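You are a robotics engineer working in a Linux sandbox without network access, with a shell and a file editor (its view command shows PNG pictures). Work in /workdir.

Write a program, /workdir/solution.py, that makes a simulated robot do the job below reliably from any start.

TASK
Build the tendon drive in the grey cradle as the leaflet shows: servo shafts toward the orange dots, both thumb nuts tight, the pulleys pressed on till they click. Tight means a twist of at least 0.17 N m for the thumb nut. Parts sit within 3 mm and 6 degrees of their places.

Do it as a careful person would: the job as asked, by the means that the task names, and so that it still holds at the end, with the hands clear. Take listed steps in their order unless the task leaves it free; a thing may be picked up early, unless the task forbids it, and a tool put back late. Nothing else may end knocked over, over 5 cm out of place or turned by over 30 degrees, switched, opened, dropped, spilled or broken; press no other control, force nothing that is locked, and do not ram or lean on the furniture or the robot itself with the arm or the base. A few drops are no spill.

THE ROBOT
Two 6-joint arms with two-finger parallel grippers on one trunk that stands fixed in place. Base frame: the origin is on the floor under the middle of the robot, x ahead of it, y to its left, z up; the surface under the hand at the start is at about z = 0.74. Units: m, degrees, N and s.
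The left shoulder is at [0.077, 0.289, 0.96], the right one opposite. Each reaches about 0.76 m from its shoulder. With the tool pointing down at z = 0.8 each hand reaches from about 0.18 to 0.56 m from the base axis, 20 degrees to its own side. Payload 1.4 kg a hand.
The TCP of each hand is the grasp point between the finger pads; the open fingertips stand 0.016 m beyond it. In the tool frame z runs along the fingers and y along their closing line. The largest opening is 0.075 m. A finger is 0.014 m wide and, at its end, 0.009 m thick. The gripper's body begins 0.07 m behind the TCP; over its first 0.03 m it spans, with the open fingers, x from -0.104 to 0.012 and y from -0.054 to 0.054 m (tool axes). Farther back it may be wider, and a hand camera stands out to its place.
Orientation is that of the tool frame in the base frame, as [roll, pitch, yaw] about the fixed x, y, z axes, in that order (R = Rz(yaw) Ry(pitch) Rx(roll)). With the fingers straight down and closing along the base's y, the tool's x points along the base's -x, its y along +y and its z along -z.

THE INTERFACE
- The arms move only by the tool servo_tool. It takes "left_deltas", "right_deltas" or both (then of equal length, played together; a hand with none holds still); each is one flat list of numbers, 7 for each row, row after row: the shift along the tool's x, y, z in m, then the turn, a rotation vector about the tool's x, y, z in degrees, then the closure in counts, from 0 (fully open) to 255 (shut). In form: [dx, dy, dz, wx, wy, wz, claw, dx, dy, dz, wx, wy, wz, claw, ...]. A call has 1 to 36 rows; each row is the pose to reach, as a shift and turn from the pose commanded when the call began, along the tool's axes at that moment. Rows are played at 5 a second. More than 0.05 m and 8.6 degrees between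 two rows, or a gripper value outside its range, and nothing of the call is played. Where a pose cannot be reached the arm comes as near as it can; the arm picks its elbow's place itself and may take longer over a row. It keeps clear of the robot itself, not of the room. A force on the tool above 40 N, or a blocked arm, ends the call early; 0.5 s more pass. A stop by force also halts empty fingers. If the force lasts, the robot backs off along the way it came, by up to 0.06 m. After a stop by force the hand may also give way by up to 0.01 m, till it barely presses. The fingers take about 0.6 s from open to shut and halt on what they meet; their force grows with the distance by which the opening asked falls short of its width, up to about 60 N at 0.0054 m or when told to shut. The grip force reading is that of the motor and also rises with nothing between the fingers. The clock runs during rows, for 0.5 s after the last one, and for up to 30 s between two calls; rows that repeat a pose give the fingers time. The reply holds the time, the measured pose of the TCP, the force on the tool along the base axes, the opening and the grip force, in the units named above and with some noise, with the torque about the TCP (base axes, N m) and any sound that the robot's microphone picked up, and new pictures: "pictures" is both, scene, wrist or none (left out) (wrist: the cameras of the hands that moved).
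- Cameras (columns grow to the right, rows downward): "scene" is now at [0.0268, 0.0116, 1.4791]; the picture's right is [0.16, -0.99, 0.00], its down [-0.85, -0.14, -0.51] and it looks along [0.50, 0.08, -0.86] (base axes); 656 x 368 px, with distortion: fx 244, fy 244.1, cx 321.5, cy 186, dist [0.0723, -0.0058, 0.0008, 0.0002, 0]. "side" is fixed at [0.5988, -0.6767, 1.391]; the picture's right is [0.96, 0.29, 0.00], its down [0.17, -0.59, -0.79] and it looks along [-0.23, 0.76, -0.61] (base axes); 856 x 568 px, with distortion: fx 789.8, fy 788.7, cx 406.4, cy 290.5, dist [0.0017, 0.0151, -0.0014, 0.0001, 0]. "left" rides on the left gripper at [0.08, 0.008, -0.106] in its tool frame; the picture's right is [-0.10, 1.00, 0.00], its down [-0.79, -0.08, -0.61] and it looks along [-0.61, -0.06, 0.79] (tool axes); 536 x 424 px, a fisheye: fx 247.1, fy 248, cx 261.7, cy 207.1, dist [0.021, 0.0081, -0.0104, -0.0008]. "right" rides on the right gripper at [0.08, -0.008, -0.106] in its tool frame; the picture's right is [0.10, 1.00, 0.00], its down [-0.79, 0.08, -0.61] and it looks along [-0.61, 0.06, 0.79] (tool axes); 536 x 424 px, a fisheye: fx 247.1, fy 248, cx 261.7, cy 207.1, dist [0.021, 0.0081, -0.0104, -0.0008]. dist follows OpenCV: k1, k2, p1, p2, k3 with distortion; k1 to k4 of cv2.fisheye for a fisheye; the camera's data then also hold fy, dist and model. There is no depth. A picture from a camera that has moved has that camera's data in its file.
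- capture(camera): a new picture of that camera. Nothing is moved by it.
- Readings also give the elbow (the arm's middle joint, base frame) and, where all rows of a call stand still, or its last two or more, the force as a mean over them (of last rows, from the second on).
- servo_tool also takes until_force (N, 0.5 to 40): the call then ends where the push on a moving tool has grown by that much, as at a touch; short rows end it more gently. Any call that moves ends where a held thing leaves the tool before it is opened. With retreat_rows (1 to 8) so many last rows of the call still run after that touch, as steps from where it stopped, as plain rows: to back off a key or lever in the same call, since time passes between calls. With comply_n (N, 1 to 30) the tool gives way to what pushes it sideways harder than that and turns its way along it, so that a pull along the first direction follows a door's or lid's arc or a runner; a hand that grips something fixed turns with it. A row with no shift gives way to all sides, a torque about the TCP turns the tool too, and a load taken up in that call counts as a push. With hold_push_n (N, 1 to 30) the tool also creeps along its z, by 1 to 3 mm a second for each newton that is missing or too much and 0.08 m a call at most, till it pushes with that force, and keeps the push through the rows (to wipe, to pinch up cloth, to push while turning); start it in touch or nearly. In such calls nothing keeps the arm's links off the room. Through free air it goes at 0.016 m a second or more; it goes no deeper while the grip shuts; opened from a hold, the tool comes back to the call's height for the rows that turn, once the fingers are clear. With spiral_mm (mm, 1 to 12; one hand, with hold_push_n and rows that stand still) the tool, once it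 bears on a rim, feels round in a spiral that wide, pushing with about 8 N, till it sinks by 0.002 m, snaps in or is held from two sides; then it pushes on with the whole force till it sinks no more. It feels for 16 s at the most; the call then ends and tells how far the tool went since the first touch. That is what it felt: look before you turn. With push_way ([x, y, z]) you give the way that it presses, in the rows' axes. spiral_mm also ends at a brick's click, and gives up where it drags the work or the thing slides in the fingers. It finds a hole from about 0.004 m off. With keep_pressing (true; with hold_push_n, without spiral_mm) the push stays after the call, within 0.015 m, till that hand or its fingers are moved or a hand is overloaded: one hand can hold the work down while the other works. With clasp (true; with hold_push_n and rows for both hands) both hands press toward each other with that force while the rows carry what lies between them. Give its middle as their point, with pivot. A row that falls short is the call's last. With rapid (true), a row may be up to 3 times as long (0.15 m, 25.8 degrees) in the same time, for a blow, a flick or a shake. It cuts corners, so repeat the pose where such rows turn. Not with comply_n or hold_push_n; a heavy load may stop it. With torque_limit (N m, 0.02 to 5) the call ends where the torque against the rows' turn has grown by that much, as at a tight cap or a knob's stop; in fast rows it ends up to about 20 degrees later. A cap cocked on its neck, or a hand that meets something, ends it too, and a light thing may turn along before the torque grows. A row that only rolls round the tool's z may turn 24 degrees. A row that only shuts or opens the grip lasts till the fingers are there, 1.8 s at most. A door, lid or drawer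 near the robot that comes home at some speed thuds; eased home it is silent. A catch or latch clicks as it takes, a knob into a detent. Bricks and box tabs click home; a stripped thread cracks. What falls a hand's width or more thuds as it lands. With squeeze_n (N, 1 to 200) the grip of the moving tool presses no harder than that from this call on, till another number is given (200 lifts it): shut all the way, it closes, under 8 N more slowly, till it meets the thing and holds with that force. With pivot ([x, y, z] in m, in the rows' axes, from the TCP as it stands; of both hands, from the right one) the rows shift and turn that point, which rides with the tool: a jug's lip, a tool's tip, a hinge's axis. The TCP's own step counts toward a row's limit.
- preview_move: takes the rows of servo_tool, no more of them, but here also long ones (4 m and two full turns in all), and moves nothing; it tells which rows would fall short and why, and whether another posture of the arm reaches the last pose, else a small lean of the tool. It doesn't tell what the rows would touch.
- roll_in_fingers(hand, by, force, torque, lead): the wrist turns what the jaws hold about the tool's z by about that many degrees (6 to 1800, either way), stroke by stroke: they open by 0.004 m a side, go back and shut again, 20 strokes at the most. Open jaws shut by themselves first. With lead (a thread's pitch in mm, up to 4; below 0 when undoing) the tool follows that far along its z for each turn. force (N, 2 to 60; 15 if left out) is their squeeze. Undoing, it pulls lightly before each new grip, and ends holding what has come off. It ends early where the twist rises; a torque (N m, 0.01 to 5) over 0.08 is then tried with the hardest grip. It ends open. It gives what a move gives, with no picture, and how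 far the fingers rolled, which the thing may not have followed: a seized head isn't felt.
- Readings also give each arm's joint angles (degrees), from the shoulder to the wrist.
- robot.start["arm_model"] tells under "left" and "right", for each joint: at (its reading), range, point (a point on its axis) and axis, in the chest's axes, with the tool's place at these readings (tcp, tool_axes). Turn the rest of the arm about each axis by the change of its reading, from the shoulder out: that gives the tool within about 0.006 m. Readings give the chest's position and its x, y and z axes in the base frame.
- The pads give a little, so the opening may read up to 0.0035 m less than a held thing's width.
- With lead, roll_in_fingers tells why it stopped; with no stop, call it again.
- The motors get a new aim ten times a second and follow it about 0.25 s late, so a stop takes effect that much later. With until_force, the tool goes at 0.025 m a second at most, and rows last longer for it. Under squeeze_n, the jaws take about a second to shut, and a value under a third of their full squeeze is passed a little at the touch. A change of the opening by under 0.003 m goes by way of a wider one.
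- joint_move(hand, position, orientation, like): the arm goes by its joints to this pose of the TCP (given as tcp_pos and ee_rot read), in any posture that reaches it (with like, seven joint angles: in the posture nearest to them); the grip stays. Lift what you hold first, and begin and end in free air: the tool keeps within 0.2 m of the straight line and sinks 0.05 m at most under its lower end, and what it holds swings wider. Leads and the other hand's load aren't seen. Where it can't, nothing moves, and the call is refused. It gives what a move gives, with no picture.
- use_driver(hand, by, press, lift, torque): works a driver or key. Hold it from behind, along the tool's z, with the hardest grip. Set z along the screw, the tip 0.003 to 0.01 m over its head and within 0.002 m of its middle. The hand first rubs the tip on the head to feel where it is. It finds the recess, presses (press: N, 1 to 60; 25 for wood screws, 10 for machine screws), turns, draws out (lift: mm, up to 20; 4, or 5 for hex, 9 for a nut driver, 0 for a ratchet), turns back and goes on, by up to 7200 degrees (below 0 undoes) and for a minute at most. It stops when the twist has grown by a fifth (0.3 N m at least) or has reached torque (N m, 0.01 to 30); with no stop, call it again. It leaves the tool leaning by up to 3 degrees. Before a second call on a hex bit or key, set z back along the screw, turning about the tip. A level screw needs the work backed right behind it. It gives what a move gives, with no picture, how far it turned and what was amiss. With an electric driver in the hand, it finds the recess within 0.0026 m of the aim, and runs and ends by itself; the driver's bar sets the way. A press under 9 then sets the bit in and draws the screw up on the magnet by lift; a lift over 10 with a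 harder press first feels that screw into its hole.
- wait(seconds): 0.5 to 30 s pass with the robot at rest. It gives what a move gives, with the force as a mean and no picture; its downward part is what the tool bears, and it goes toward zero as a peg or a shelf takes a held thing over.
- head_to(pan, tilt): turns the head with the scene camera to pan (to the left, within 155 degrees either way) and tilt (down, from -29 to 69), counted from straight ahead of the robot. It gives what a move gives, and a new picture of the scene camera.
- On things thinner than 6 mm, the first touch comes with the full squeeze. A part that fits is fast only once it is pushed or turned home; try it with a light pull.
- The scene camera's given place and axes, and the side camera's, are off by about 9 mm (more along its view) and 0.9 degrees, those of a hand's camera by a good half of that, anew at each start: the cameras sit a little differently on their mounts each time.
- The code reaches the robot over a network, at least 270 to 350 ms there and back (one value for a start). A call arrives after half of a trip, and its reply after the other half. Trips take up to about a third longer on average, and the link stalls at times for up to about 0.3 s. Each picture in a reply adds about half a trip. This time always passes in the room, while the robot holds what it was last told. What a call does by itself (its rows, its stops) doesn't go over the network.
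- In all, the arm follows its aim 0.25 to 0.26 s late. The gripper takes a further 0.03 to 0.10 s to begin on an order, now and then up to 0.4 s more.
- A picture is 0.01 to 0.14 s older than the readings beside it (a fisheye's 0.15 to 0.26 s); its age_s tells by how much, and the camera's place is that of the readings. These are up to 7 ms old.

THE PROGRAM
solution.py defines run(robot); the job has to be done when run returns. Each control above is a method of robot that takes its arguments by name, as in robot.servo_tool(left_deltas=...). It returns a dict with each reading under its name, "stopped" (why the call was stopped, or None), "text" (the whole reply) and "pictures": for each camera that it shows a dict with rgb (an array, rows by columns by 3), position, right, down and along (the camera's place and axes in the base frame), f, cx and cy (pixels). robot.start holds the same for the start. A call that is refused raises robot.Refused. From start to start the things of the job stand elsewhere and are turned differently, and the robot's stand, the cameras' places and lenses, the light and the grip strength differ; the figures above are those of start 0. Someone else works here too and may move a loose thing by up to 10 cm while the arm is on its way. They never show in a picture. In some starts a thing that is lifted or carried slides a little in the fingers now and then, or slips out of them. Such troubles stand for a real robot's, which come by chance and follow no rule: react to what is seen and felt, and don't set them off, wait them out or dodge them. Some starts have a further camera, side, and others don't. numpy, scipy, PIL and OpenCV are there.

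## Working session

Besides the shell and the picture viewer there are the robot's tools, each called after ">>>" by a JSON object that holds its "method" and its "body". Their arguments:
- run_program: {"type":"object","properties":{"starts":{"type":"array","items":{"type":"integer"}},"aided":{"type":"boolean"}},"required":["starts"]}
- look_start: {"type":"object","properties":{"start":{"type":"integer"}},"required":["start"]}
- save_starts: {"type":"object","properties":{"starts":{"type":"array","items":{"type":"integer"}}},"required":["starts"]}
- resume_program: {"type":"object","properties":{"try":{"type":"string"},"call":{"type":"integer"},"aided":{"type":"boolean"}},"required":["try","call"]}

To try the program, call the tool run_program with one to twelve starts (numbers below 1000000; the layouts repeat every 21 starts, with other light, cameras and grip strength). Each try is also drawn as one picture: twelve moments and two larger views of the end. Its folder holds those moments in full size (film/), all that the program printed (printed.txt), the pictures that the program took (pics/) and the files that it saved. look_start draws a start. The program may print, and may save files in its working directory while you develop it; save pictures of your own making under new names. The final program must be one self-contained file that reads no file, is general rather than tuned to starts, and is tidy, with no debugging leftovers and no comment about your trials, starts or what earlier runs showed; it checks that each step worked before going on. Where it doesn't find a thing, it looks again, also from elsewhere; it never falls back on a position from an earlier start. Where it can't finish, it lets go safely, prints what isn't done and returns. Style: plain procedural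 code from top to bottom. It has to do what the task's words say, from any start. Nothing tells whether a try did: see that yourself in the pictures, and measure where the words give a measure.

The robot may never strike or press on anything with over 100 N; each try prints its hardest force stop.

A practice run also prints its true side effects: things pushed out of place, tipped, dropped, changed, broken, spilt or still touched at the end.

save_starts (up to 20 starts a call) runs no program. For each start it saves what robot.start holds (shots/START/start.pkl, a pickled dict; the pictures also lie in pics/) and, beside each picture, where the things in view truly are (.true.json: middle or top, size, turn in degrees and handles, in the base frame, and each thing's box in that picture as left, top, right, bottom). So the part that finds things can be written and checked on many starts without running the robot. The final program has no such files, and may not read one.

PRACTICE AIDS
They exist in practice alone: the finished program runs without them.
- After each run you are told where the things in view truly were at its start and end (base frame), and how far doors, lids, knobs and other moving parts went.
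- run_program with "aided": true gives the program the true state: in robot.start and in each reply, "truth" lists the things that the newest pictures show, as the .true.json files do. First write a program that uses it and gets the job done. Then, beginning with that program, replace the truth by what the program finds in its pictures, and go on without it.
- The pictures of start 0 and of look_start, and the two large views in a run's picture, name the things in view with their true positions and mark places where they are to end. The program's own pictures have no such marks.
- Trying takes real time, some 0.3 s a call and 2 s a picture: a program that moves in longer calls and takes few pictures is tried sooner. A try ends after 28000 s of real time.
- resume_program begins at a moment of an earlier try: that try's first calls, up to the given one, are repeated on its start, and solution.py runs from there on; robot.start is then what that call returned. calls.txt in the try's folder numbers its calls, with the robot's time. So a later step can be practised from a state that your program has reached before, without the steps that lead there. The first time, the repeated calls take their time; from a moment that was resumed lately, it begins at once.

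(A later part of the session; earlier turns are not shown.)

```bash
cd /workdir && ls dev/src && wc -l dev/src/* && cat dev/src/1_geometry.py dev/src/2_shapes.py
```

```text
1_geometry.py
2_shapes.py
3_vision.py
4_planning.py
5_arms.py
6_survey.py
7_handling.py
8_run.py
  116 dev/src/1_geometry.py
  141 dev/src/2_shapes.py
  313 dev/src/3_vision.py
  191 dev/src/4_planning.py
  195 dev/src/5_arms.py
  154 dev/src/6_survey.py
  352 dev/src/7_handling.py
   85 dev/src/8_run.py
 1547 total
"""Builds the tendon drive in its cradle: three servos, the clamp plate, two thumb nuts, three pulleys.

The head camera finds the parts. The hand cameras measure them by fitting their shapes to the edges in the
picture, and the same fits of the cradle tell how far the arms' joints lie from their readings.
Lengths are in m and angles in degrees; shapes are given in mm.
"""
import functools
import itertools

import cv2
import numpy as np
from scipy.optimize import least_squares
from scipy.spatial.transform import Rotation

TABLE = 0.74
UP = np.array([0.0, 0.0, 1.0])
SIDE = {"left": 1.0, "right": -1.0}


# ---------------------------------------------------------------- poses and the arms' geometry

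def rot(vector):
    return cv2.Rodrigues(np.asarray(vector, float))[0]


def rotvec(pose):
    return Rotation.from_matrix(pose[..., :3, :3]).as_rotvec()


def frame(position=(0, 0, 0), turn=np.eye(3)):
    pose = np.eye(4)
    pose[:3, :3] = turn
    pose[:3, 3] = position
    return pose


def inv(pose):
    return np.linalg.inv(pose)


def carry(pose, points):
    return np.asarray(points) @ pose[:3, :3].T + pose[:3, 3]


def yawed(degrees):
    return rot(UP * np.radians(degrees))


def yaw_of(pose):
    return np.degrees(np.arctan2(pose[1, 0], pose[0, 0]))


def raised(pose, height):
    return frame(UP * height) @ pose


def spun(pose, point, degrees):
    """The pose turned about the upright line through a point."""
    return frame(point, yawed(degrees)) @ frame(-np.asarray(point)) @ pose


def apart(one, other):
    """The distance and the angle between two poses."""
    return np.linalg.norm(one[:3, 3] - other[:3, 3]), np.degrees(np.linalg.norm(rotvec(inv(one) @ other)))


def between(one, other, share):
    return frame(one[:3, 3] + share * (other - one)[:3, 3], one[:3, :3] @ rot(share * rotvec(inv(one) @ other)))


def tool_turn(heading, tilt, roll=0.0):
    """Fingers down, the camera behind them as seen along heading, the tips leaning ahead by tilt."""
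    return yawed(heading) @ rot([np.radians(roll), 0, 0]) @ rot([0, -np.radians(tilt), 0]) @ np.diag([-1.0, 1.0, -1.0])


def shoulder_of(hand):
    return np.array([0.06, 0.3 * SIDE[hand], 0.96])


UPPER_ARM, FOREARM, ELBOW_STRAIGHT = 0.264, 0.25224, 13.76
LOW = np.array([-100.0, -85.0, ELBOW_STRAIGHT + 7, -85.0, 12.0, -115.0])
HIGH = np.array([100.0, 115.0, 165.0, 85.5, 168.0, 115.0])


def joints_for(hand, pose):
    """The six joint angles for a tool pose, or for a stack of them; out of reach, the elbow comes out straight."""
    side, x, z = SIDE[hand], pose[..., :3, 0], pose[..., :3, 2]
    wrist = pose[..., :3, 3] - 0.044 * x - 0.1663 * z - shoulder_of(hand)
    swing = np.arctan2(wrist[..., 1], wrist[..., 0])
    out = np.stack([np.cos(swing), np.sin(swing), 0 * swing], -1)
    across = np.cross(UP, out)
    ahead = np.cross(z, across)
    ahead /= np.linalg.norm(ahead, axis=-1, keepdims=True) + 1e-12
    bend = wrist - 0.074 * np.cross(across, ahead)
    far, high = (bend * out).sum(-1) - 0.02, bend[..., 2]
    elbow = np.arccos(np.clip((far ** 2 + high ** 2 - UPPER_ARM ** 2 - FOREARM ** 2) / (2 * UPPER_ARM * FOREARM), -1, 1))
    shoulder = np.arctan2(far, high) - np.arctan2(FOREARM * np.sin(elbow), UPPER_ARM + FOREARM * np.cos(elbow))
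    elbow = elbow + np.radians(ELBOW_STRAIGHT)
    pitch = np.arctan2(-ahead[..., 2], (ahead * out).sum(-1)) - shoulder - elbow + np.pi
    lean = np.pi / 2 + side * np.arcsin(np.clip((z * across).sum(-1), -1, 1))
    roll = side * np.arctan2((np.cross(ahead, x) * z).sum(-1), -(ahead * x).sum(-1))
    return np.degrees(np.stack([-side * swing, shoulder, elbow, pitch, lean, roll], -1))


def pose_at(hand, joints):
    side = SIDE[hand]
    swing, shoulder, elbow, pitch, lean, roll = np.radians(joints)
    out = np.array([np.cos(swing), -side * np.sin(swing), 0.0])
    across = np.array([-out[1], out[0], 0.0])
    fore, level = shoulder + elbow - np.radians(ELBOW_STRAIGHT), shoulder + elbow + pitch - np.pi
    bend = 0.02 * out + UPPER_ARM * (np.sin(shoulder) * out + np.cos(shoulder) * UP) + FOREARM * (np.sin(fore) * out + np.cos(fore) * UP)
    ahead, down = np.cos(level) * out - np.sin(level) * UP, -np.sin(level) * out - np.cos(level) * UP
    z = np.sin(lean) * down - side * np.cos(lean) * across
    x = side * np.sin(roll) * np.cross(z, ahead) - np.cos(roll) * ahead
    return frame(shoulder_of(hand) + bend + 0.074 * down + 0.044 * x + 0.1663 * z, np.column_stack([x, np.cross(z, x), z]))


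# ---------------------------------------------------------------- the things' shapes

WOOD, GREY, ORANGE, WHITE, BLACK, BRASS, STEEL = range(7)
TINTS = np.array([[[165, 120, 70], [165, 120, 70]], [[50, 53, 53], [113, 118, 116]], [[95, 35, 8], [205, 105, 42]],
                  [[120, 115, 100], [220, 220, 212]], [[28, 26, 23], [42, 42, 41]], [[110, 65, 12], [200, 175, 75]],
                  [[130, 130, 128], [190, 190, 188]]], float)  # for each paint: upright faces, level faces


def box(x, y, z, paint=BLACK, holes=(), corner=0.0):
    """A box between the given bounds; edges are left out within `corner` of its upright edges."""
    return {"lo": np.array([min(x), min(y), z[0]]) / 1e3, "hi": np.array([max(x), max(y), z[1]]) / 1e3,
            "round": False, "paint": paint, "holes": holes, "corner": corner / 1e3}


def rod(x, y, radius, z, paint=BLACK, holes=()):
    return dict(box((x - radius, x + radius), (y - radius, y + radius), z, paint, holes), round=True)


POCKETS = ((1, -38), (-1, 0), (1, 38))  # for each pocket: the end that has the dots, and its place along the cradle
STUDS = (-85, 85)
SHAPES = {
    "cradle": [box((-45.7, 45.7), (-99.6, 99.6), (1.1, 6.1), GREY),
               box((-30.9, 30.9), (-59.7, 59.7), (6.1, 23.8), GREY, [box((-20.8, 20.8), (y - 10.7, y + 10.7), (6, 40)) for _, y in POCKETS], 3),
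               *[box((-20.8, 20.8), (y - 10.7, y + 10.7), (6, 6.5)) for _, y in POCKETS],
               *[box((-11.7, 11.7), (99.6 * end, 121.8 * end), (0.8, 4.2), GREY) for end in (-1, 1)],
               *[rod(0, y, 7.7, (6.1, 42), GREY) for y in STUDS], *[rod(0, y, 2.2, (42, 59.3), STEEL) for y in STUDS],
               *[rod(38.4 * end, y, 5.6, (6.1, 6.4), ORANGE) for end, y in POCKETS],
               *[rod(26.3 * end, y, 3.05, (23.8, 24.1), ORANGE) for end, y in POCKETS]],
    "servo": [box((-19.5, 19.5), (-9.7, 9.7), (1.2, 37.2)), box((-27, 27), (-9.1, 9.1), (27.8, 29.7)),
              rod(10, 0, 5.8, (37.2, 43)), rod(10, 0, 2.4, (43, 49.4), BRASS)],
    "plate": [box((-23.4, 23.4), (-98.3, 98.3), (0.5, 5), WHITE,
                  [rod(10 * end, y, 7, (-1, 9)) for end, y in POCKETS] + [rod(0, y, 2.95, (-1, 9)) for y in STUDS], 7)],
    "rest": [box((-29.7, 29.7), (57.6 * end, 66.5 * end), (1.1, 14.2)) for end in (-1, 1)],
    "nut": [rod(0, 0, radius, z, BRASS, [rod(0, 0, 3, (-1, 20))]) for radius, z in ((12.2, (3.3, 13.3)), (7, (0, 3.3)))],
    "pulley": [rod(0, 0, 14.05, (1.4, 14.05), ORANGE), rod(0, 0, 2.9, (13.9, 14.1), STEEL)],
}
ROUND, SMALL = ("nut", "pulley"), ("nut", "pulley", "servo")
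REST_HEIGHT = 0.0145
PLACES = {  # where the parts belong, in the cradle's frame and in the leaflet's order
    "servo": [frame([0, y / 1e3, 0.006], yawed(90 - 90 * end)) for end, y in POCKETS],
    "plate": [frame([0, 0, 0.0428])],
    "nut": [frame([0, y / 1e3, 0.0475]) for y in STUDS],
    "pulley": [frame([0.01 * end, y / 1e3, 0.049]) for end, y in POCKETS]}


UPRIGHT, ON_EDGE, UPSIDE_DOWN = (0, 0, 0), (0, 90, 0), (0, 180, 0)  # how a part can lie, as rotation vectors
FALLS = {"servo": [(0, 75, 0), (0, -75, 0), (90, 0, 0), (-90, 0, 0), (0, -156, 0)], "plate": [],
         "nut": [ON_EDGE, UPSIDE_DOWN], "pulley": [ON_EDGE, UPSIDE_DOWN]}


def thing_at(kind, pose, fall=UPRIGHT):
    return {"kind": kind, "pose": pose, "fall": fall}


def without(things, thing):
    return [other for other in things if other is not thing]


def span(shape, eye, rays):
    """Where the rays enter and leave a shape, and the axes of the faces that they cross there."""
    a, b = (shape["lo"] - eye) / rays, (shape["hi"] - eye) / rays
    near, far = np.minimum(a, b), np.maximum(a, b)
    if shape["round"]:
        off = eye[:2] - (shape["lo"][:2] + shape["hi"][:2]) / 2
        flat, toward = (rays[:, :2] ** 2).sum(1), rays[:, :2] @ off
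        square = toward ** 2 - flat * (off @ off - (shape["hi"][0] - shape["lo"][0]) ** 2 / 4)
        root = np.sqrt(np.maximum(square, 0))
        near[:, :2] = ((-toward - root) / flat)[:, None]
        far[:, :2] = np.where(square > 0, (root - toward) / flat, -1.0)[:, None]
    return near.max(1), far.min(1), near.argmax(1), far.argmin(1)


BOUNDS = {kind: {"lo": np.min([shape["lo"] for shape in shapes], 0), "hi": np.max([shape["hi"] for shape in shapes], 0), "round": False}
          for kind, shapes in SHAPES.items()}


def middle_of(thing):
    bounds = BOUNDS[thing["kind"]]
    return carry(thing["pose"], (bounds["lo"] + bounds["hi"]) / 2)


def points_of(thing):
    return carry(thing["pose"], outline(SHAPES[thing["kind"]], np.ones(3), 0.004)[0])


def lying(kind, fall):
    """The pose of a part that has fallen over and rests at the origin."""
    thing = thing_at(kind, frame(turn=rot(np.radians(fall))))
    return frame(-np.array([*middle_of(thing)[:2], points_of(thing)[:, 2].min()]) * any(fall)) @ thing["pose"]


def cast(things, eye, rays):
    """The depth and the tint's number of what each ray meets first; the table lies behind all."""
    depth, tint = np.full(len(rays), 9.0), np.full(len(rays), 2 * WOOD)
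    for thing in things:
        pose = thing["pose"]
        origin, ways = (eye - pose[:3, 3]) @ pose[:3, :3], rays @ pose[:3, :3] + 1e-12
        enter, leave, _, _ = span(BOUNDS[thing["kind"]], origin, ways)
        some = np.flatnonzero((enter < leave) & (leave > 0))
        for shape in SHAPES[thing["kind"]] if len(some) else ():
            enter, leave, axis, _ = span(shape, origin, ways[some])
            for hole in shape["holes"]:
                begin, end, _, wall = span(hole, origin, ways[some])
                through = (begin <= enter) & (enter < end)
                enter, axis = np.where(through, end, enter), np.where(through, wall, axis)
            hit = (enter < leave) & (enter > 0) & (enter < depth[some])
            depth[some[hit]], tint[some[hit]] = enter[hit], 2 * shape["paint"] + (axis[hit] == np.abs(pose[2, :3]).argmax())
    return depth, tint


def outline(shapes, eye, step):
    """Points on the shapes' edges and on their outlines as seen from eye, with the edges' directions."""
    points, ways, lines = [], [], []
    for solid in shapes:
        for shape in (solid, *solid["holes"]):
            lo, hi = shape["lo"], shape["hi"]
            levels = max(lo[2], solid["lo"][2]), min(hi[2], solid["hi"][2])
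            if shape["round"]:
                middle, radius = (lo + hi) / 2, (hi[0] - lo[0]) / 2
                angles = np.linspace(0, 2 * np.pi, max(10, int(2 * np.pi * radius / step)), endpoint=False)
                for z in levels if levels[1] - levels[0] > 0.0006 else levels[1:]:
                    points.append(np.column_stack([middle[0] + radius * np.cos(angles), middle[1] + radius * np.sin(angles), 0 * angles + z]))
                    ways.append(np.column_stack([-np.sin(angles), np.cos(angles), 0 * angles]))
                off = eye[:2] - middle[:2]
                spread = np.arccos(min(1.0, radius / (np.linalg.norm(off) + 1e-9)))
                posts = [middle[:2] + radius * np.array([np.cos(a), np.sin(a)]) for a in np.arctan2(off[1], off[0]) + np.array([-spread, spread])]
            else:
                posts = [(lo[0], lo[1]), (hi[0], lo[1]), (hi[0], hi[1]), (lo[0], hi[1])]
                lines += [((*posts[k - 1], z), (*posts[k], z), shape["corner"] + 0.0005) for z in levels for k in range(4)]
            if shape is solid and shape["corner"] < 0.001:
                lines += [((*post, levels[0]), (*post, levels[1]), 0.0003) for post in posts]
    for begin, end, margin in lines:
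        way = np.subtract(end, begin)
        length = np.linalg.norm(way)
        count = int((length - 2 * margin) / step)
        if count > 0:
            points.append(begin + (margin + (np.arange(count)[:, None] + 0.5) / count * (length - 2 * margin)) * way / length)
            ways.append(np.tile(way / length, (count, 1)))
    return np.vstack(points), np.vstack(ways)
```

```bash
cd /workdir && cat dev/src/3_vision.py
```

```text
# ---------------------------------------------------------------- pictures

FINGER_OUTLINE = np.array([[8.7, 20.8, -49.8], [8.2, 15.2, -35], [8.2, 9, -20.1], [7.5, 6.6, -12.2], [7.8, 4, 1.7], [7.6, 2, 13.7], [6, 1, 16],
                           [5.2, -0.1, 15.4], [-3.7, -0.2, 14.9], [-15.3, -0.5, 0.7], [-31.6, 0.4, -18.7], [-48.4, 1.6, -36.5]]) / 1e3


def contrast_table():
    """For each pair of tints, the mix of red, green and blue that rises by one from the first to the second and heeds shade
    little. A fourth number lets any change of colour count at the top of brass, which mirrors what is over it."""
    tints = TINTS.reshape(-1, 3)
    table = np.zeros((len(tints), len(tints), 4))
    for (a, one), (b, other) in itertools.product(enumerate(tints), repeat=2):
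        if np.linalg.norm(other - one) > 50:
            mix = np.linalg.solve(300 * np.eye(3) + 0.06 * (np.outer(one, one) + np.outer(other, other)), other - one)
            table[a, b] = *mix / (mix @ (other - one)), 0.007 * (2 * BRASS + 1 in (a, b))
    return table


CONTRAST = contrast_table()


def view_of(picture):
    """A picture with its colours balanced on the wood of the table, each pixel's paint, the lens and the camera's pose."""
    rgb = picture["rgb"].astype(np.float32)
    red, green, blue = rgb.transpose(2, 0, 1)
    wood = (red > 1.15 * green) & (red < 1.75 * green) & (green > 1.2 * blue) & (red > 70)
    if wood.sum() > 500:
        rgb *= TINTS[WOOD, 1] / np.median(rgb[wood], 0)
    red, green, blue = cv2.GaussianBlur(rgb, (0, 0), 0.7).transpose(2, 0, 1)
    total = red + green + blue + 15
    warm, ruddy = (red - blue) / total, (red + blue - 2 * green) / total
    paint = np.select([(warm > 0.3) & (ruddy > np.interp(total, (230, 370), (0.09, 0.0))),
                       (warm > 0.07) & (ruddy < -0.08) | (warm > 0.34) & (total > 100) & (total < 300),
                       total < 190, (warm < 0.13) & (total > 500), warm < 0.13], [ORANGE, BRASS, BLACK, WHITE, GREY], WOOD)
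    clear = np.zeros(paint.shape, np.uint8)
    clear[4:-4, 4:-4] = 1
    if picture["model"] == "fisheye":
        rows, columns = np.indices(paint.shape)
        clear[np.hypot(columns - picture["cx"], rows - picture["cy"]) > 1.04 * picture["f"]] = 0
    axes = Rotation.from_matrix(np.column_stack([picture["right"], picture["down"], picture["along"]])).as_matrix()
    return {"rgb": rgb, "paint": paint.astype(np.uint8), "clear": clear, "pose": frame(picture["position"], axes),
            "lens": {key: picture[key] for key in ("f", "fy", "cx", "cy", "dist", "model")}}


def project(view, points):
    """The pixels of points."""
    lens, k = view["lens"], view["lens"]["dist"]
    x, y, z = np.moveaxis((points - view["pose"][:3, 3]) @ view["pose"][:3, :3], -1, 0)
    if lens["model"] == "fisheye":
        off = np.hypot(x, y) + 1e-12
        angle = np.arctan2(off, z)
        square = np.minimum(angle * angle, 1.7)
        scale = angle * (1 + square * (k[0] + square * (k[1] + square * (k[2] + square * k[3])))) / off
        u, v = x * scale, y * scale
    else:
        x, y = x / np.maximum(z, 0.01), y / np.maximum(z, 0.01)
        square = np.minimum(x * x + y * y, 4.0)
        scale = 1 + square * (k[0] + square * (k[1] + square * k[4]))
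        u = x * scale + 2 * k[2] * x * y + k[3] * (square + 2 * x * x)
        v = y * scale + k[2] * (square + 2 * y * y) + 2 * k[3] * x * y
    return np.stack([lens["f"] * u + lens["cx"], lens["fy"] * v + lens["cy"]], -1)


def pixels_at(image, spots):
    """What an image holds at the nearest pixels; zero outside it."""
    column, row = np.moveaxis(np.rint(spots).astype(int), -1, 0)
    inside = (row >= 0) & (row < image.shape[0]) & (column >= 0) & (column < image.shape[1])
    return image[row * inside, column * inside] * inside


def hide_fingers(view, mount, gap):
    """Marks the pixels that the camera's own gripper covers."""
    one = np.vstack([[[9, 28, -62], [9, 27, -52]], FINGER_OUTLINE * 1e3]) / 1e3 + [0, gap / 2, 0]
    rim = project(dict(view, pose=mount), np.vstack([one, one[::-1] * [1, -1, 1]]))
    rows = view["clear"].shape[0]
    cover = cv2.fillPoly(np.zeros_like(view["clear"]), [np.rint(np.vstack([rim, [rim[-1, 0], rows], [rim[0, 0], rows]])).astype(np.int32)], 1)
    view["clear"] = view["clear"] * (1 - cv2.dilate(cover, np.ones((7, 7), np.uint8)))


# ---------------------------------------------------------------- fitting shapes to a picture

def edges_of(view, thing, others, pixels=3.0):
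    """The edges of a thing that the camera should see: their points on the thing, normals in the picture, colour mixes and weights."""
    eye, pose, f = view["pose"][:3, 3], thing["pose"], view["lens"]["f"]
    own_eye = carry(inv(pose), eye)
    own, ways = outline(SHAPES[thing["kind"]], own_eye, pixels * np.linalg.norm(own_eye) / f)
    keep = pixels_at(view["clear"], project(view, carry(pose, own))) > 0
    own, points, ways = own[keep], carry(pose, own[keep]), ways[keep] @ pose[:3, :3].T
    spot, reach = project(view, points), np.linalg.norm(points - eye, axis=1)
    rays = (points - eye) / reach[:, None]
    aside = np.cross(rays, ways)
    slant = np.linalg.norm(aside, axis=1)
    aside /= slant[:, None] + 1e-9
    along = project(view, points + 1e-4 * ways) - spot
    normal = along[:, ::-1] * [1, -1] / (np.linalg.norm(along, axis=1)[:, None] + 1e-12)
    normal *= np.sign(((project(view, points + 1e-4 * aside) - spot) * normal).sum(1))[:, None]
    fan = np.concatenate([rays + aside * k / f for k in (0, -0.4, 0.4, -2.5, 2.5)])
    depth, tint = (found.reshape(5, -1) for found in cast([thing] + without(others, thing), eye, fan))
    mix = CONTRAST[tint[1], tint[2]]
    weight = np.where((tint[1] == tint[3]) & (tint[2] == tint[4]), 1.0, 0.3) * np.where(tint[1] // 2 == tint[2] // 2, 0.6, 1.0)
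    keep = (depth[0] > reach - 0.0006) & (slant > 0.25) & (depth[1:3].min(0) < reach + 0.004) & mix.any(1)
    return own[keep], normal[keep], mix[keep], weight[keep]


def find_edges(view, spot, normal, mix, radius):
    """How far along its normal each edge really lies, in pixels, and how clear it is there, from 0 to 1."""
    steps = np.arange(-radius - 1.5, radius + 1.6, 0.5)
    profile = 0
    for slide in (-1.0, 0.0, 1.0):
        at = (spot + slide * normal[:, ::-1] * [1, -1])[:, None] + steps[:, None] * normal[:, None]
        profile = profile + cv2.remap(view["rgb"], at.astype(np.float32), None, cv2.INTER_LINEAR, borderMode=cv2.BORDER_REPLICATE) / 3
    change = (profile[:, 4:] + profile[:, 3:-1] - profile[:, 1:-3] - profile[:, :-4]) / 2
    rise = np.maximum(np.einsum("nkc,nc->nk", change, mix[:, :3]), np.linalg.norm(change, axis=2) * mix[:, 3:])
    left, middle, right, steps = rise[:, :-2], rise[:, 1:-1], rise[:, 2:], steps[3:-3]
    peaks = np.where((middle >= left) & (middle > right) & (middle > 0), middle, 0)
    best = np.arange(len(spot)), (np.minimum(peaks, 0.5) * np.exp(-0.8 * (steps / radius) ** 2)).argmax(1)
    between_steps = np.clip((right[best] - left[best]) / (2 * middle[best] - left[best] - right[best] + 1e-9), -1, 1)
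    return steps[best[1]] + 0.25 * between_steps, np.clip(peaks[best] / 0.22, 0, 1) ** 2


def slopes(view, points, normal, about):
    """How each edge moves along its normal in the picture as its point is shifted along and turned round the axes of a frame."""
    spot = project(view, points)
    pull = np.column_stack([((project(view, points + 1e-5 * axis) - spot) * normal).sum(1) / 1e-5 for axis in about[:3, :3].T])
    return np.hstack([pull, np.cross(carry(inv(about), points), pull)])


def fit(views, thing, others, about, spread, radii=(5, 3, 2, 2)):
    """Moves a thing till its edges lie on those in the pictures. It is expected to stay within `spread` (three shifts
    in mm, three turns) along the axes of the frame `about`. Gives the thing as found, with the share of edges met."""
    stiffness = np.diag(1 / np.concatenate([np.array(spread[:3]) / 1e3, np.radians(spread[3:])]) ** 2)
    step, found, others = np.zeros(6), dict(thing, share=0.0), without(others, thing)
    for radius in radii:
        rows = []
        for view in views:
            own, normal, mix, weight = edges_of(view, found, others)
            points = carry(found["pose"], own)
            if len(points) >= 6:
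                slope, sight = slopes(view, points, normal, about), (points.mean(0) - view["pose"][:3, 3]) @ about[:3, :3]
                if thing["kind"] in SMALL:  # its size in the picture doesn't tell how far off it is
                    slope[:, :3] -= np.outer(slope[:, :3] @ sight, sight) / (sight @ sight)
                rows.append((*find_edges(view, project(view, points), normal, mix, radius), weight, slope))
        if not rows:
            return dict(thing, share=0.0)
        (off, clarity, weight, slope), change = map(np.concatenate, zip(*rows)), np.zeros(6)
        for _ in range(5):
            trust = min(2, 50 * len(rows) / weight.sum()) * weight * clarity / (1 + (3 * (off - slope @ change) / radius) ** 2)
            change = np.linalg.solve(slope.T @ (slope * trust[:, None]) + stiffness, slope.T @ (trust * off) - stiffness @ step)
        step = step + change
        found = dict(thing, pose=about @ frame(step[:3], rot(step[3:])) @ inv(about) @ thing["pose"],
                     share=(weight * clarity * (np.abs(off - slope @ change) < 1.0)).sum() / weight.sum())
    return found


def search(view, thing, others, reach, yaws, blur):
    """Slides and turns a thing about the table; gives the pose where its edges answer the picture best."""
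    if blur not in view:
        view[blur] = np.gradient(cv2.GaussianBlur(view["rgb"], (0, 0), blur), axis=(1, 0))
    step = blur * np.linalg.norm(thing["pose"][:3, 3] - view["pose"][:3, 3]) / view["lens"]["f"]
    steps = np.arange(-int(reach / step), int(reach / step) + 1) * step
    shifts = np.array([(x, y, 0) for x in steps for y in steps if np.hypot(x, y) <= reach])
    others, best = without(others, thing), (-9.0, thing["pose"])
    for yaw in yaws:
        pose = spun(thing["pose"], middle_of(thing), yaw)
        own, normal, mix, weight = edges_of(view, dict(thing, pose=pose), others, 2 * blur)
        if len(own) > 3:
            at = project(view, carry(pose, own)[:, None] + shifts).astype(np.float32)
            rise = sum(np.einsum("nkc,nc->nk", cv2.remap(slope, at, None, cv2.INTER_LINEAR), mix[:, :3] * normal[:, [k]]) for k, slope in enumerate(view[blur]))
            score = weight @ np.clip(2.5 * blur * rise, -0.1, 0.6) / weight.sum()
            if score.max() > best[0]:
                best = score.max(), frame(shifts[score.argmax()]) @ pose
    return best[1]


def find_mount(mount, views):
    """Where a hand's camera sits on its tool, from the outline of the fingers in its pictures."""
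    counts = np.maximum(2, np.linalg.norm(np.diff(FINGER_OUTLINE, axis=0), axis=1) // 0.0015).astype(int)
    ways = np.repeat(np.diff(FINGER_OUTLINE, axis=0), counts, 0)
    outer = np.repeat(FINGER_OUTLINE[:-1], counts, 0) + ways * np.concatenate([(np.arange(n) + 0.5) / n for n in counts])[:, None]
    stiffness, step = np.diag(1 / np.array([0.003, 0.003, 0.005, 0.005, 0.005, 0.005]) ** 2), np.zeros(6)
    for radius in (25, 20, 12, 8, 5, 4, 3, 2, 2):
        matrix, pull = stiffness.copy(), -stiffness @ step
        for view, side in itertools.product(views, (-1, 1)):
            view = dict(view, pose=mount @ frame(step[:3], rot(step[3:])))
            points = (outer + [0, view["gap"] / 2, 0]) * [1, side, 1]
            spot = project(view, points)
            along = project(view, points + 1e-3 * ways * [1, side, 1]) - spot
            normal = along[:, ::-1] * [-side, side] / np.linalg.norm(along, axis=1)[:, None]
            off, clarity = find_edges(view, spot, normal, np.tile(CONTRAST[2 * BLACK, 2 * WOOD], (len(spot), 1)), radius)
            slope, trust = -slopes(view, points, normal, view["pose"]), 0.3 * clarity / (1 + (3 * off / radius) ** 2)
            matrix += slope.T @ (slope * trust[:, None])
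            pull += slope.T @ (trust * off)
        step = step + np.linalg.solve(matrix, pull)
    return mount @ frame(step[:3], rot(step[3:]))


# ---------------------------------------------------------------- finding things

STEP = 0.004
GRID = np.stack(np.meshgrid(np.arange(0.16, 0.92, STEP), np.arange(-0.6, 0.64, STEP), [TABLE], indexing="ij"), -1)[:, :, 0]
LOOKS = {  # paints, half the footprint along x and y, the height at which it is taken, the height of the foot, headings to try
    "cradle": ((GREY, BLACK), (0.045, 0.1), 0.012, 0.0, 12), "plate": ((WHITE,), (0.023, 0.098), 0.019, REST_HEIGHT, 18),
    "servo": ((BLACK, GREY), (0.022, 0.014), 0.022, 0.0, 6), "nut": ((BRASS, WHITE), (0.012, 0.012), 0.009, 0.0, 1),
    "pulley": ((ORANGE,), (0.013, 0.013), 0.009, 0.0, 1)}
ON_TABLE = (25, 25, 0.05, 0.01, 0.01, 15)
ON_TABLE_NEARBY = (15, 15, 1.2, 0.01, 0.01, 10)


def covered(view, things, points):
    """Whether one of the things lies in the line of sight to each point."""
    rays = points.reshape(-1, 3) - view["pose"][:3, 3]
    return (cast(things, view["pose"][:3, 3], rays)[0] < 9).reshape(points.shape[:-1])


def likely_places(view, kind, known, count, bare):
    """Poses on the table where a patch of the kind's paint and size lies on bare wood."""
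    paints, half, height, foot, headings = LOOKS[kind]
    points = GRID + UP * height
    spots = project(view, points)
    clear = (pixels_at(view["clear"], spots) > 0) & ~covered(view, known, points)
    paint = pixels_at(view["paint"], spots)
    own, foreign = (np.isin(paint, paints) & clear).astype(np.float32), ((paint != WOOD) & clear).astype(np.float32)
    radius = int((np.hypot(*half) + 0.04) / STEP)
    window = np.moveaxis(np.mgrid[-radius:radius + 1, -radius:radius + 1], 0, -1) * STEP
    yaws, answers = np.arange(headings) * 180 / headings, []
    for yaw in yaws:
        beyond = (np.abs(window @ yawed(yaw)[:2, :2]) - half).max(-1)
        inside, around = (beyond < 0).astype(np.float32), ((beyond > 0.01) & (beyond < 0.03)).astype(np.float32)
        seen = cv2.filter2D(clear.astype(np.float32), -1, around) + 0.1 * around.sum()
        answers.append(cv2.filter2D(own, -1, inside / inside.sum()) - 1.2 * cv2.filter2D(foreign, -1, around) / seen)
    answer, poses = np.max(answers, 0) * bare, []
    while len(poses) < count and answer.max() > 0.15:
        cell = np.unravel_index(answer.argmax(), answer.shape)
        poses.append(frame(GRID[cell] + UP * foot, yawed(yaws[np.argmax([each[cell] for each in answers])])))
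        answer[np.linalg.norm(GRID - GRID[cell], axis=-1) < 1.3 * max(half)] = 0
    return poses


def faces_forward(view, thing):
    """Tells a thing from its half turn by the shaft, the holes or the dots; above zero if it lies as given."""
    marks, mix = {"servo": ([[10, 0, z] for z in (46, 48, 49.4)], (0.5, 0.5, -1)),
                  "plate": ([[10 * end, y, 4.5] for end, y in POCKETS], (0, 0, -1)),
                  "cradle": ([[38.4 * end, y, 6] for end, y in POCKETS] + [[26.3 * end, y, 24] for end, y in POCKETS], (1, 0, -1))}[thing["kind"]]
    spots = project(view, carry(thing["pose"], np.array([marks, np.multiply(marks, [-1, -1, 1])]) / 1e3))
    level = cv2.remap(view["rgb"], spots.astype(np.float32), None, cv2.INTER_LINEAR) @ mix
    return ((level[0] - level[1]) * pixels_at(view["clear"], spots).min(0)).mean()


def shows_underside(view, thing):
    """Above zero if a round part that lies flat shows the nut's hub, or the pulley's bore in place of its screw."""
    top = carry(thing["pose"], UP * BOUNDS[thing["kind"]]["hi"])
    angles = np.arctan2(*(view["pose"][:3, 3] - top)[1::-1]) + np.linspace(-0.7, 0.7, 9)
    rings = top + np.arange(22)[:, None, None] / 2e3 * np.stack([np.cos(angles), np.sin(angles), 0 * angles], -1)
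    red, green, blue = cv2.remap(view["rgb"], project(view, rings).astype(np.float32), None, cv2.INTER_LINEAR).mean(1).T + 1
    if thing["kind"] == "pulley":
        return 0.22 - blue[:3].mean() / red[14:20].mean()
    return max(min(green[10:k].max(), green[k + 1:].max()) / green[k] for k in range(11, 21)) - 1.02


def locate(view, thing, others, reach, turn, spread=ON_TABLE):
    """Looks for a thing within reach and turn of its pose. Gives it as found, with the share of its edges that were met."""
    size = np.linalg.norm(BOUNDS[thing["kind"]]["hi"][:2])
    pixel = np.linalg.norm(thing["pose"][:3, 3] - view["pose"][:3, 3]) / view["lens"]["f"]
    blur = 1.0 if pixel > 0.002 else 2.0 if size < 0.05 else 3.0
    steps = 0 if thing["kind"] in ROUND and abs(thing["pose"][2, 2]) > 0.9 else int(np.ceil(turn / min(12, np.degrees(3 * blur * pixel / size))))
    others = without(others, thing)
    found = dict(thing, pose=search(view, thing, others, reach, np.linspace(-turn, turn, 2 * steps + 1) * (steps > 0), blur))
    return fit([view], found, others, frame(middle_of(found)), spread, (4 * blur, 3 * blur, 2 * blur, 3, 2, 2))


def recognize(view, thing, others, reach, spread):
    """Like locate, for a thing of which it isn't known which end is which."""
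    found = locate(view, thing, others, reach, 90 if thing["kind"] == "servo" else 10, spread)
    if thing["kind"] not in ROUND and faces_forward(view, found) < 0:
        found["pose"] = found["pose"] @ frame(turn=yawed(180))
    return locate(view, found, without(others, thing), 0.0, 0, spread)


def identify(view, thing, others, drop):
    """Recognizes a loose part from nearby. If it doesn't look upright, or one of its kind has left the fingers
    at the pose `drop`, all ways to lie are tried."""
    kind, others = thing["kind"], without(others, thing)
    spot = frame([*middle_of(thing)[:2], TABLE], yawed(yaw_of(thing["pose"])))
    tries = [recognize(view, thing_at(kind, spot) if any(thing["fall"]) else thing, others, 0.02, ON_TABLE_NEARBY)]
    if drop is not None or tries[0]["share"] < 0.7:
        tries += [locate(view, thing_at(kind, spot @ lying(kind, fall), fall), others, 0.035, 180) for fall in FALLS[kind]]
        tries += [recognize(view, thing_at(kind, raised(spot, height)), others, 0.025, (15, 15, 8, 5, 5, 10))
                  for height in (0, REST_HEIGHT) if kind == "plate"]
    note("    lies", [round(each["share"], 2) for each in tries], kind in ROUND and round(shows_underside(view, tries[0]), 2))  # dev
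    found = max(tries, key=lambda each: each["share"] + 0.05 * (each is tries[0]))
    if kind in ROUND and found["fall"] != ON_EDGE:
        found = max(tries[::2], key=lambda each: each["share"] + (shows_underside(view, tries[0]) - 0.05) * any(each["fall"]))
    if found["fall"] == ON_EDGE:  # it shows few clear edges then, and its two faces look alike
        found["share"] += 0.12
        if drop is not None and found["pose"][:3, 2] @ drop[:3, 2] < -0.5:
            found["pose"] = spun(found["pose"], middle_of(found), 180)
    if kind == "nut" and recognize(view, thing_at("pulley", spot), others, 0.02, ON_TABLE_NEARBY)["share"] > found["share"] + 0.1:
        found["share"] = 0.0
    if not any(found["fall"]) and found["pose"][2, 2] > np.cos(np.radians(2)):
        foot = TABLE + REST_HEIGHT * (kind == "plate" and found["pose"][2, 3] > TABLE + REST_HEIGHT / 2)
        found["pose"] = frame([*found["pose"][:2, 3], foot], yawed(yaw_of(found["pose"])))
    return found


def find(view, kind, known, count, bare=1.0):
    """The things of a kind that the head's picture shows on the bare table besides the known ones, the clearest first."""
    found = [recognize(view, thing_at(kind, pose), known, 0.016, ON_TABLE) for pose in likely_places(view, kind, known, count + 2, bare)]
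    kept = []
    for thing in sorted(found, key=lambda thing: -thing["share"]):
        if all(apart(thing["pose"], other["pose"])[0] > 0.018 for other in kept):
            kept.append(thing)
    return kept[:count]
```

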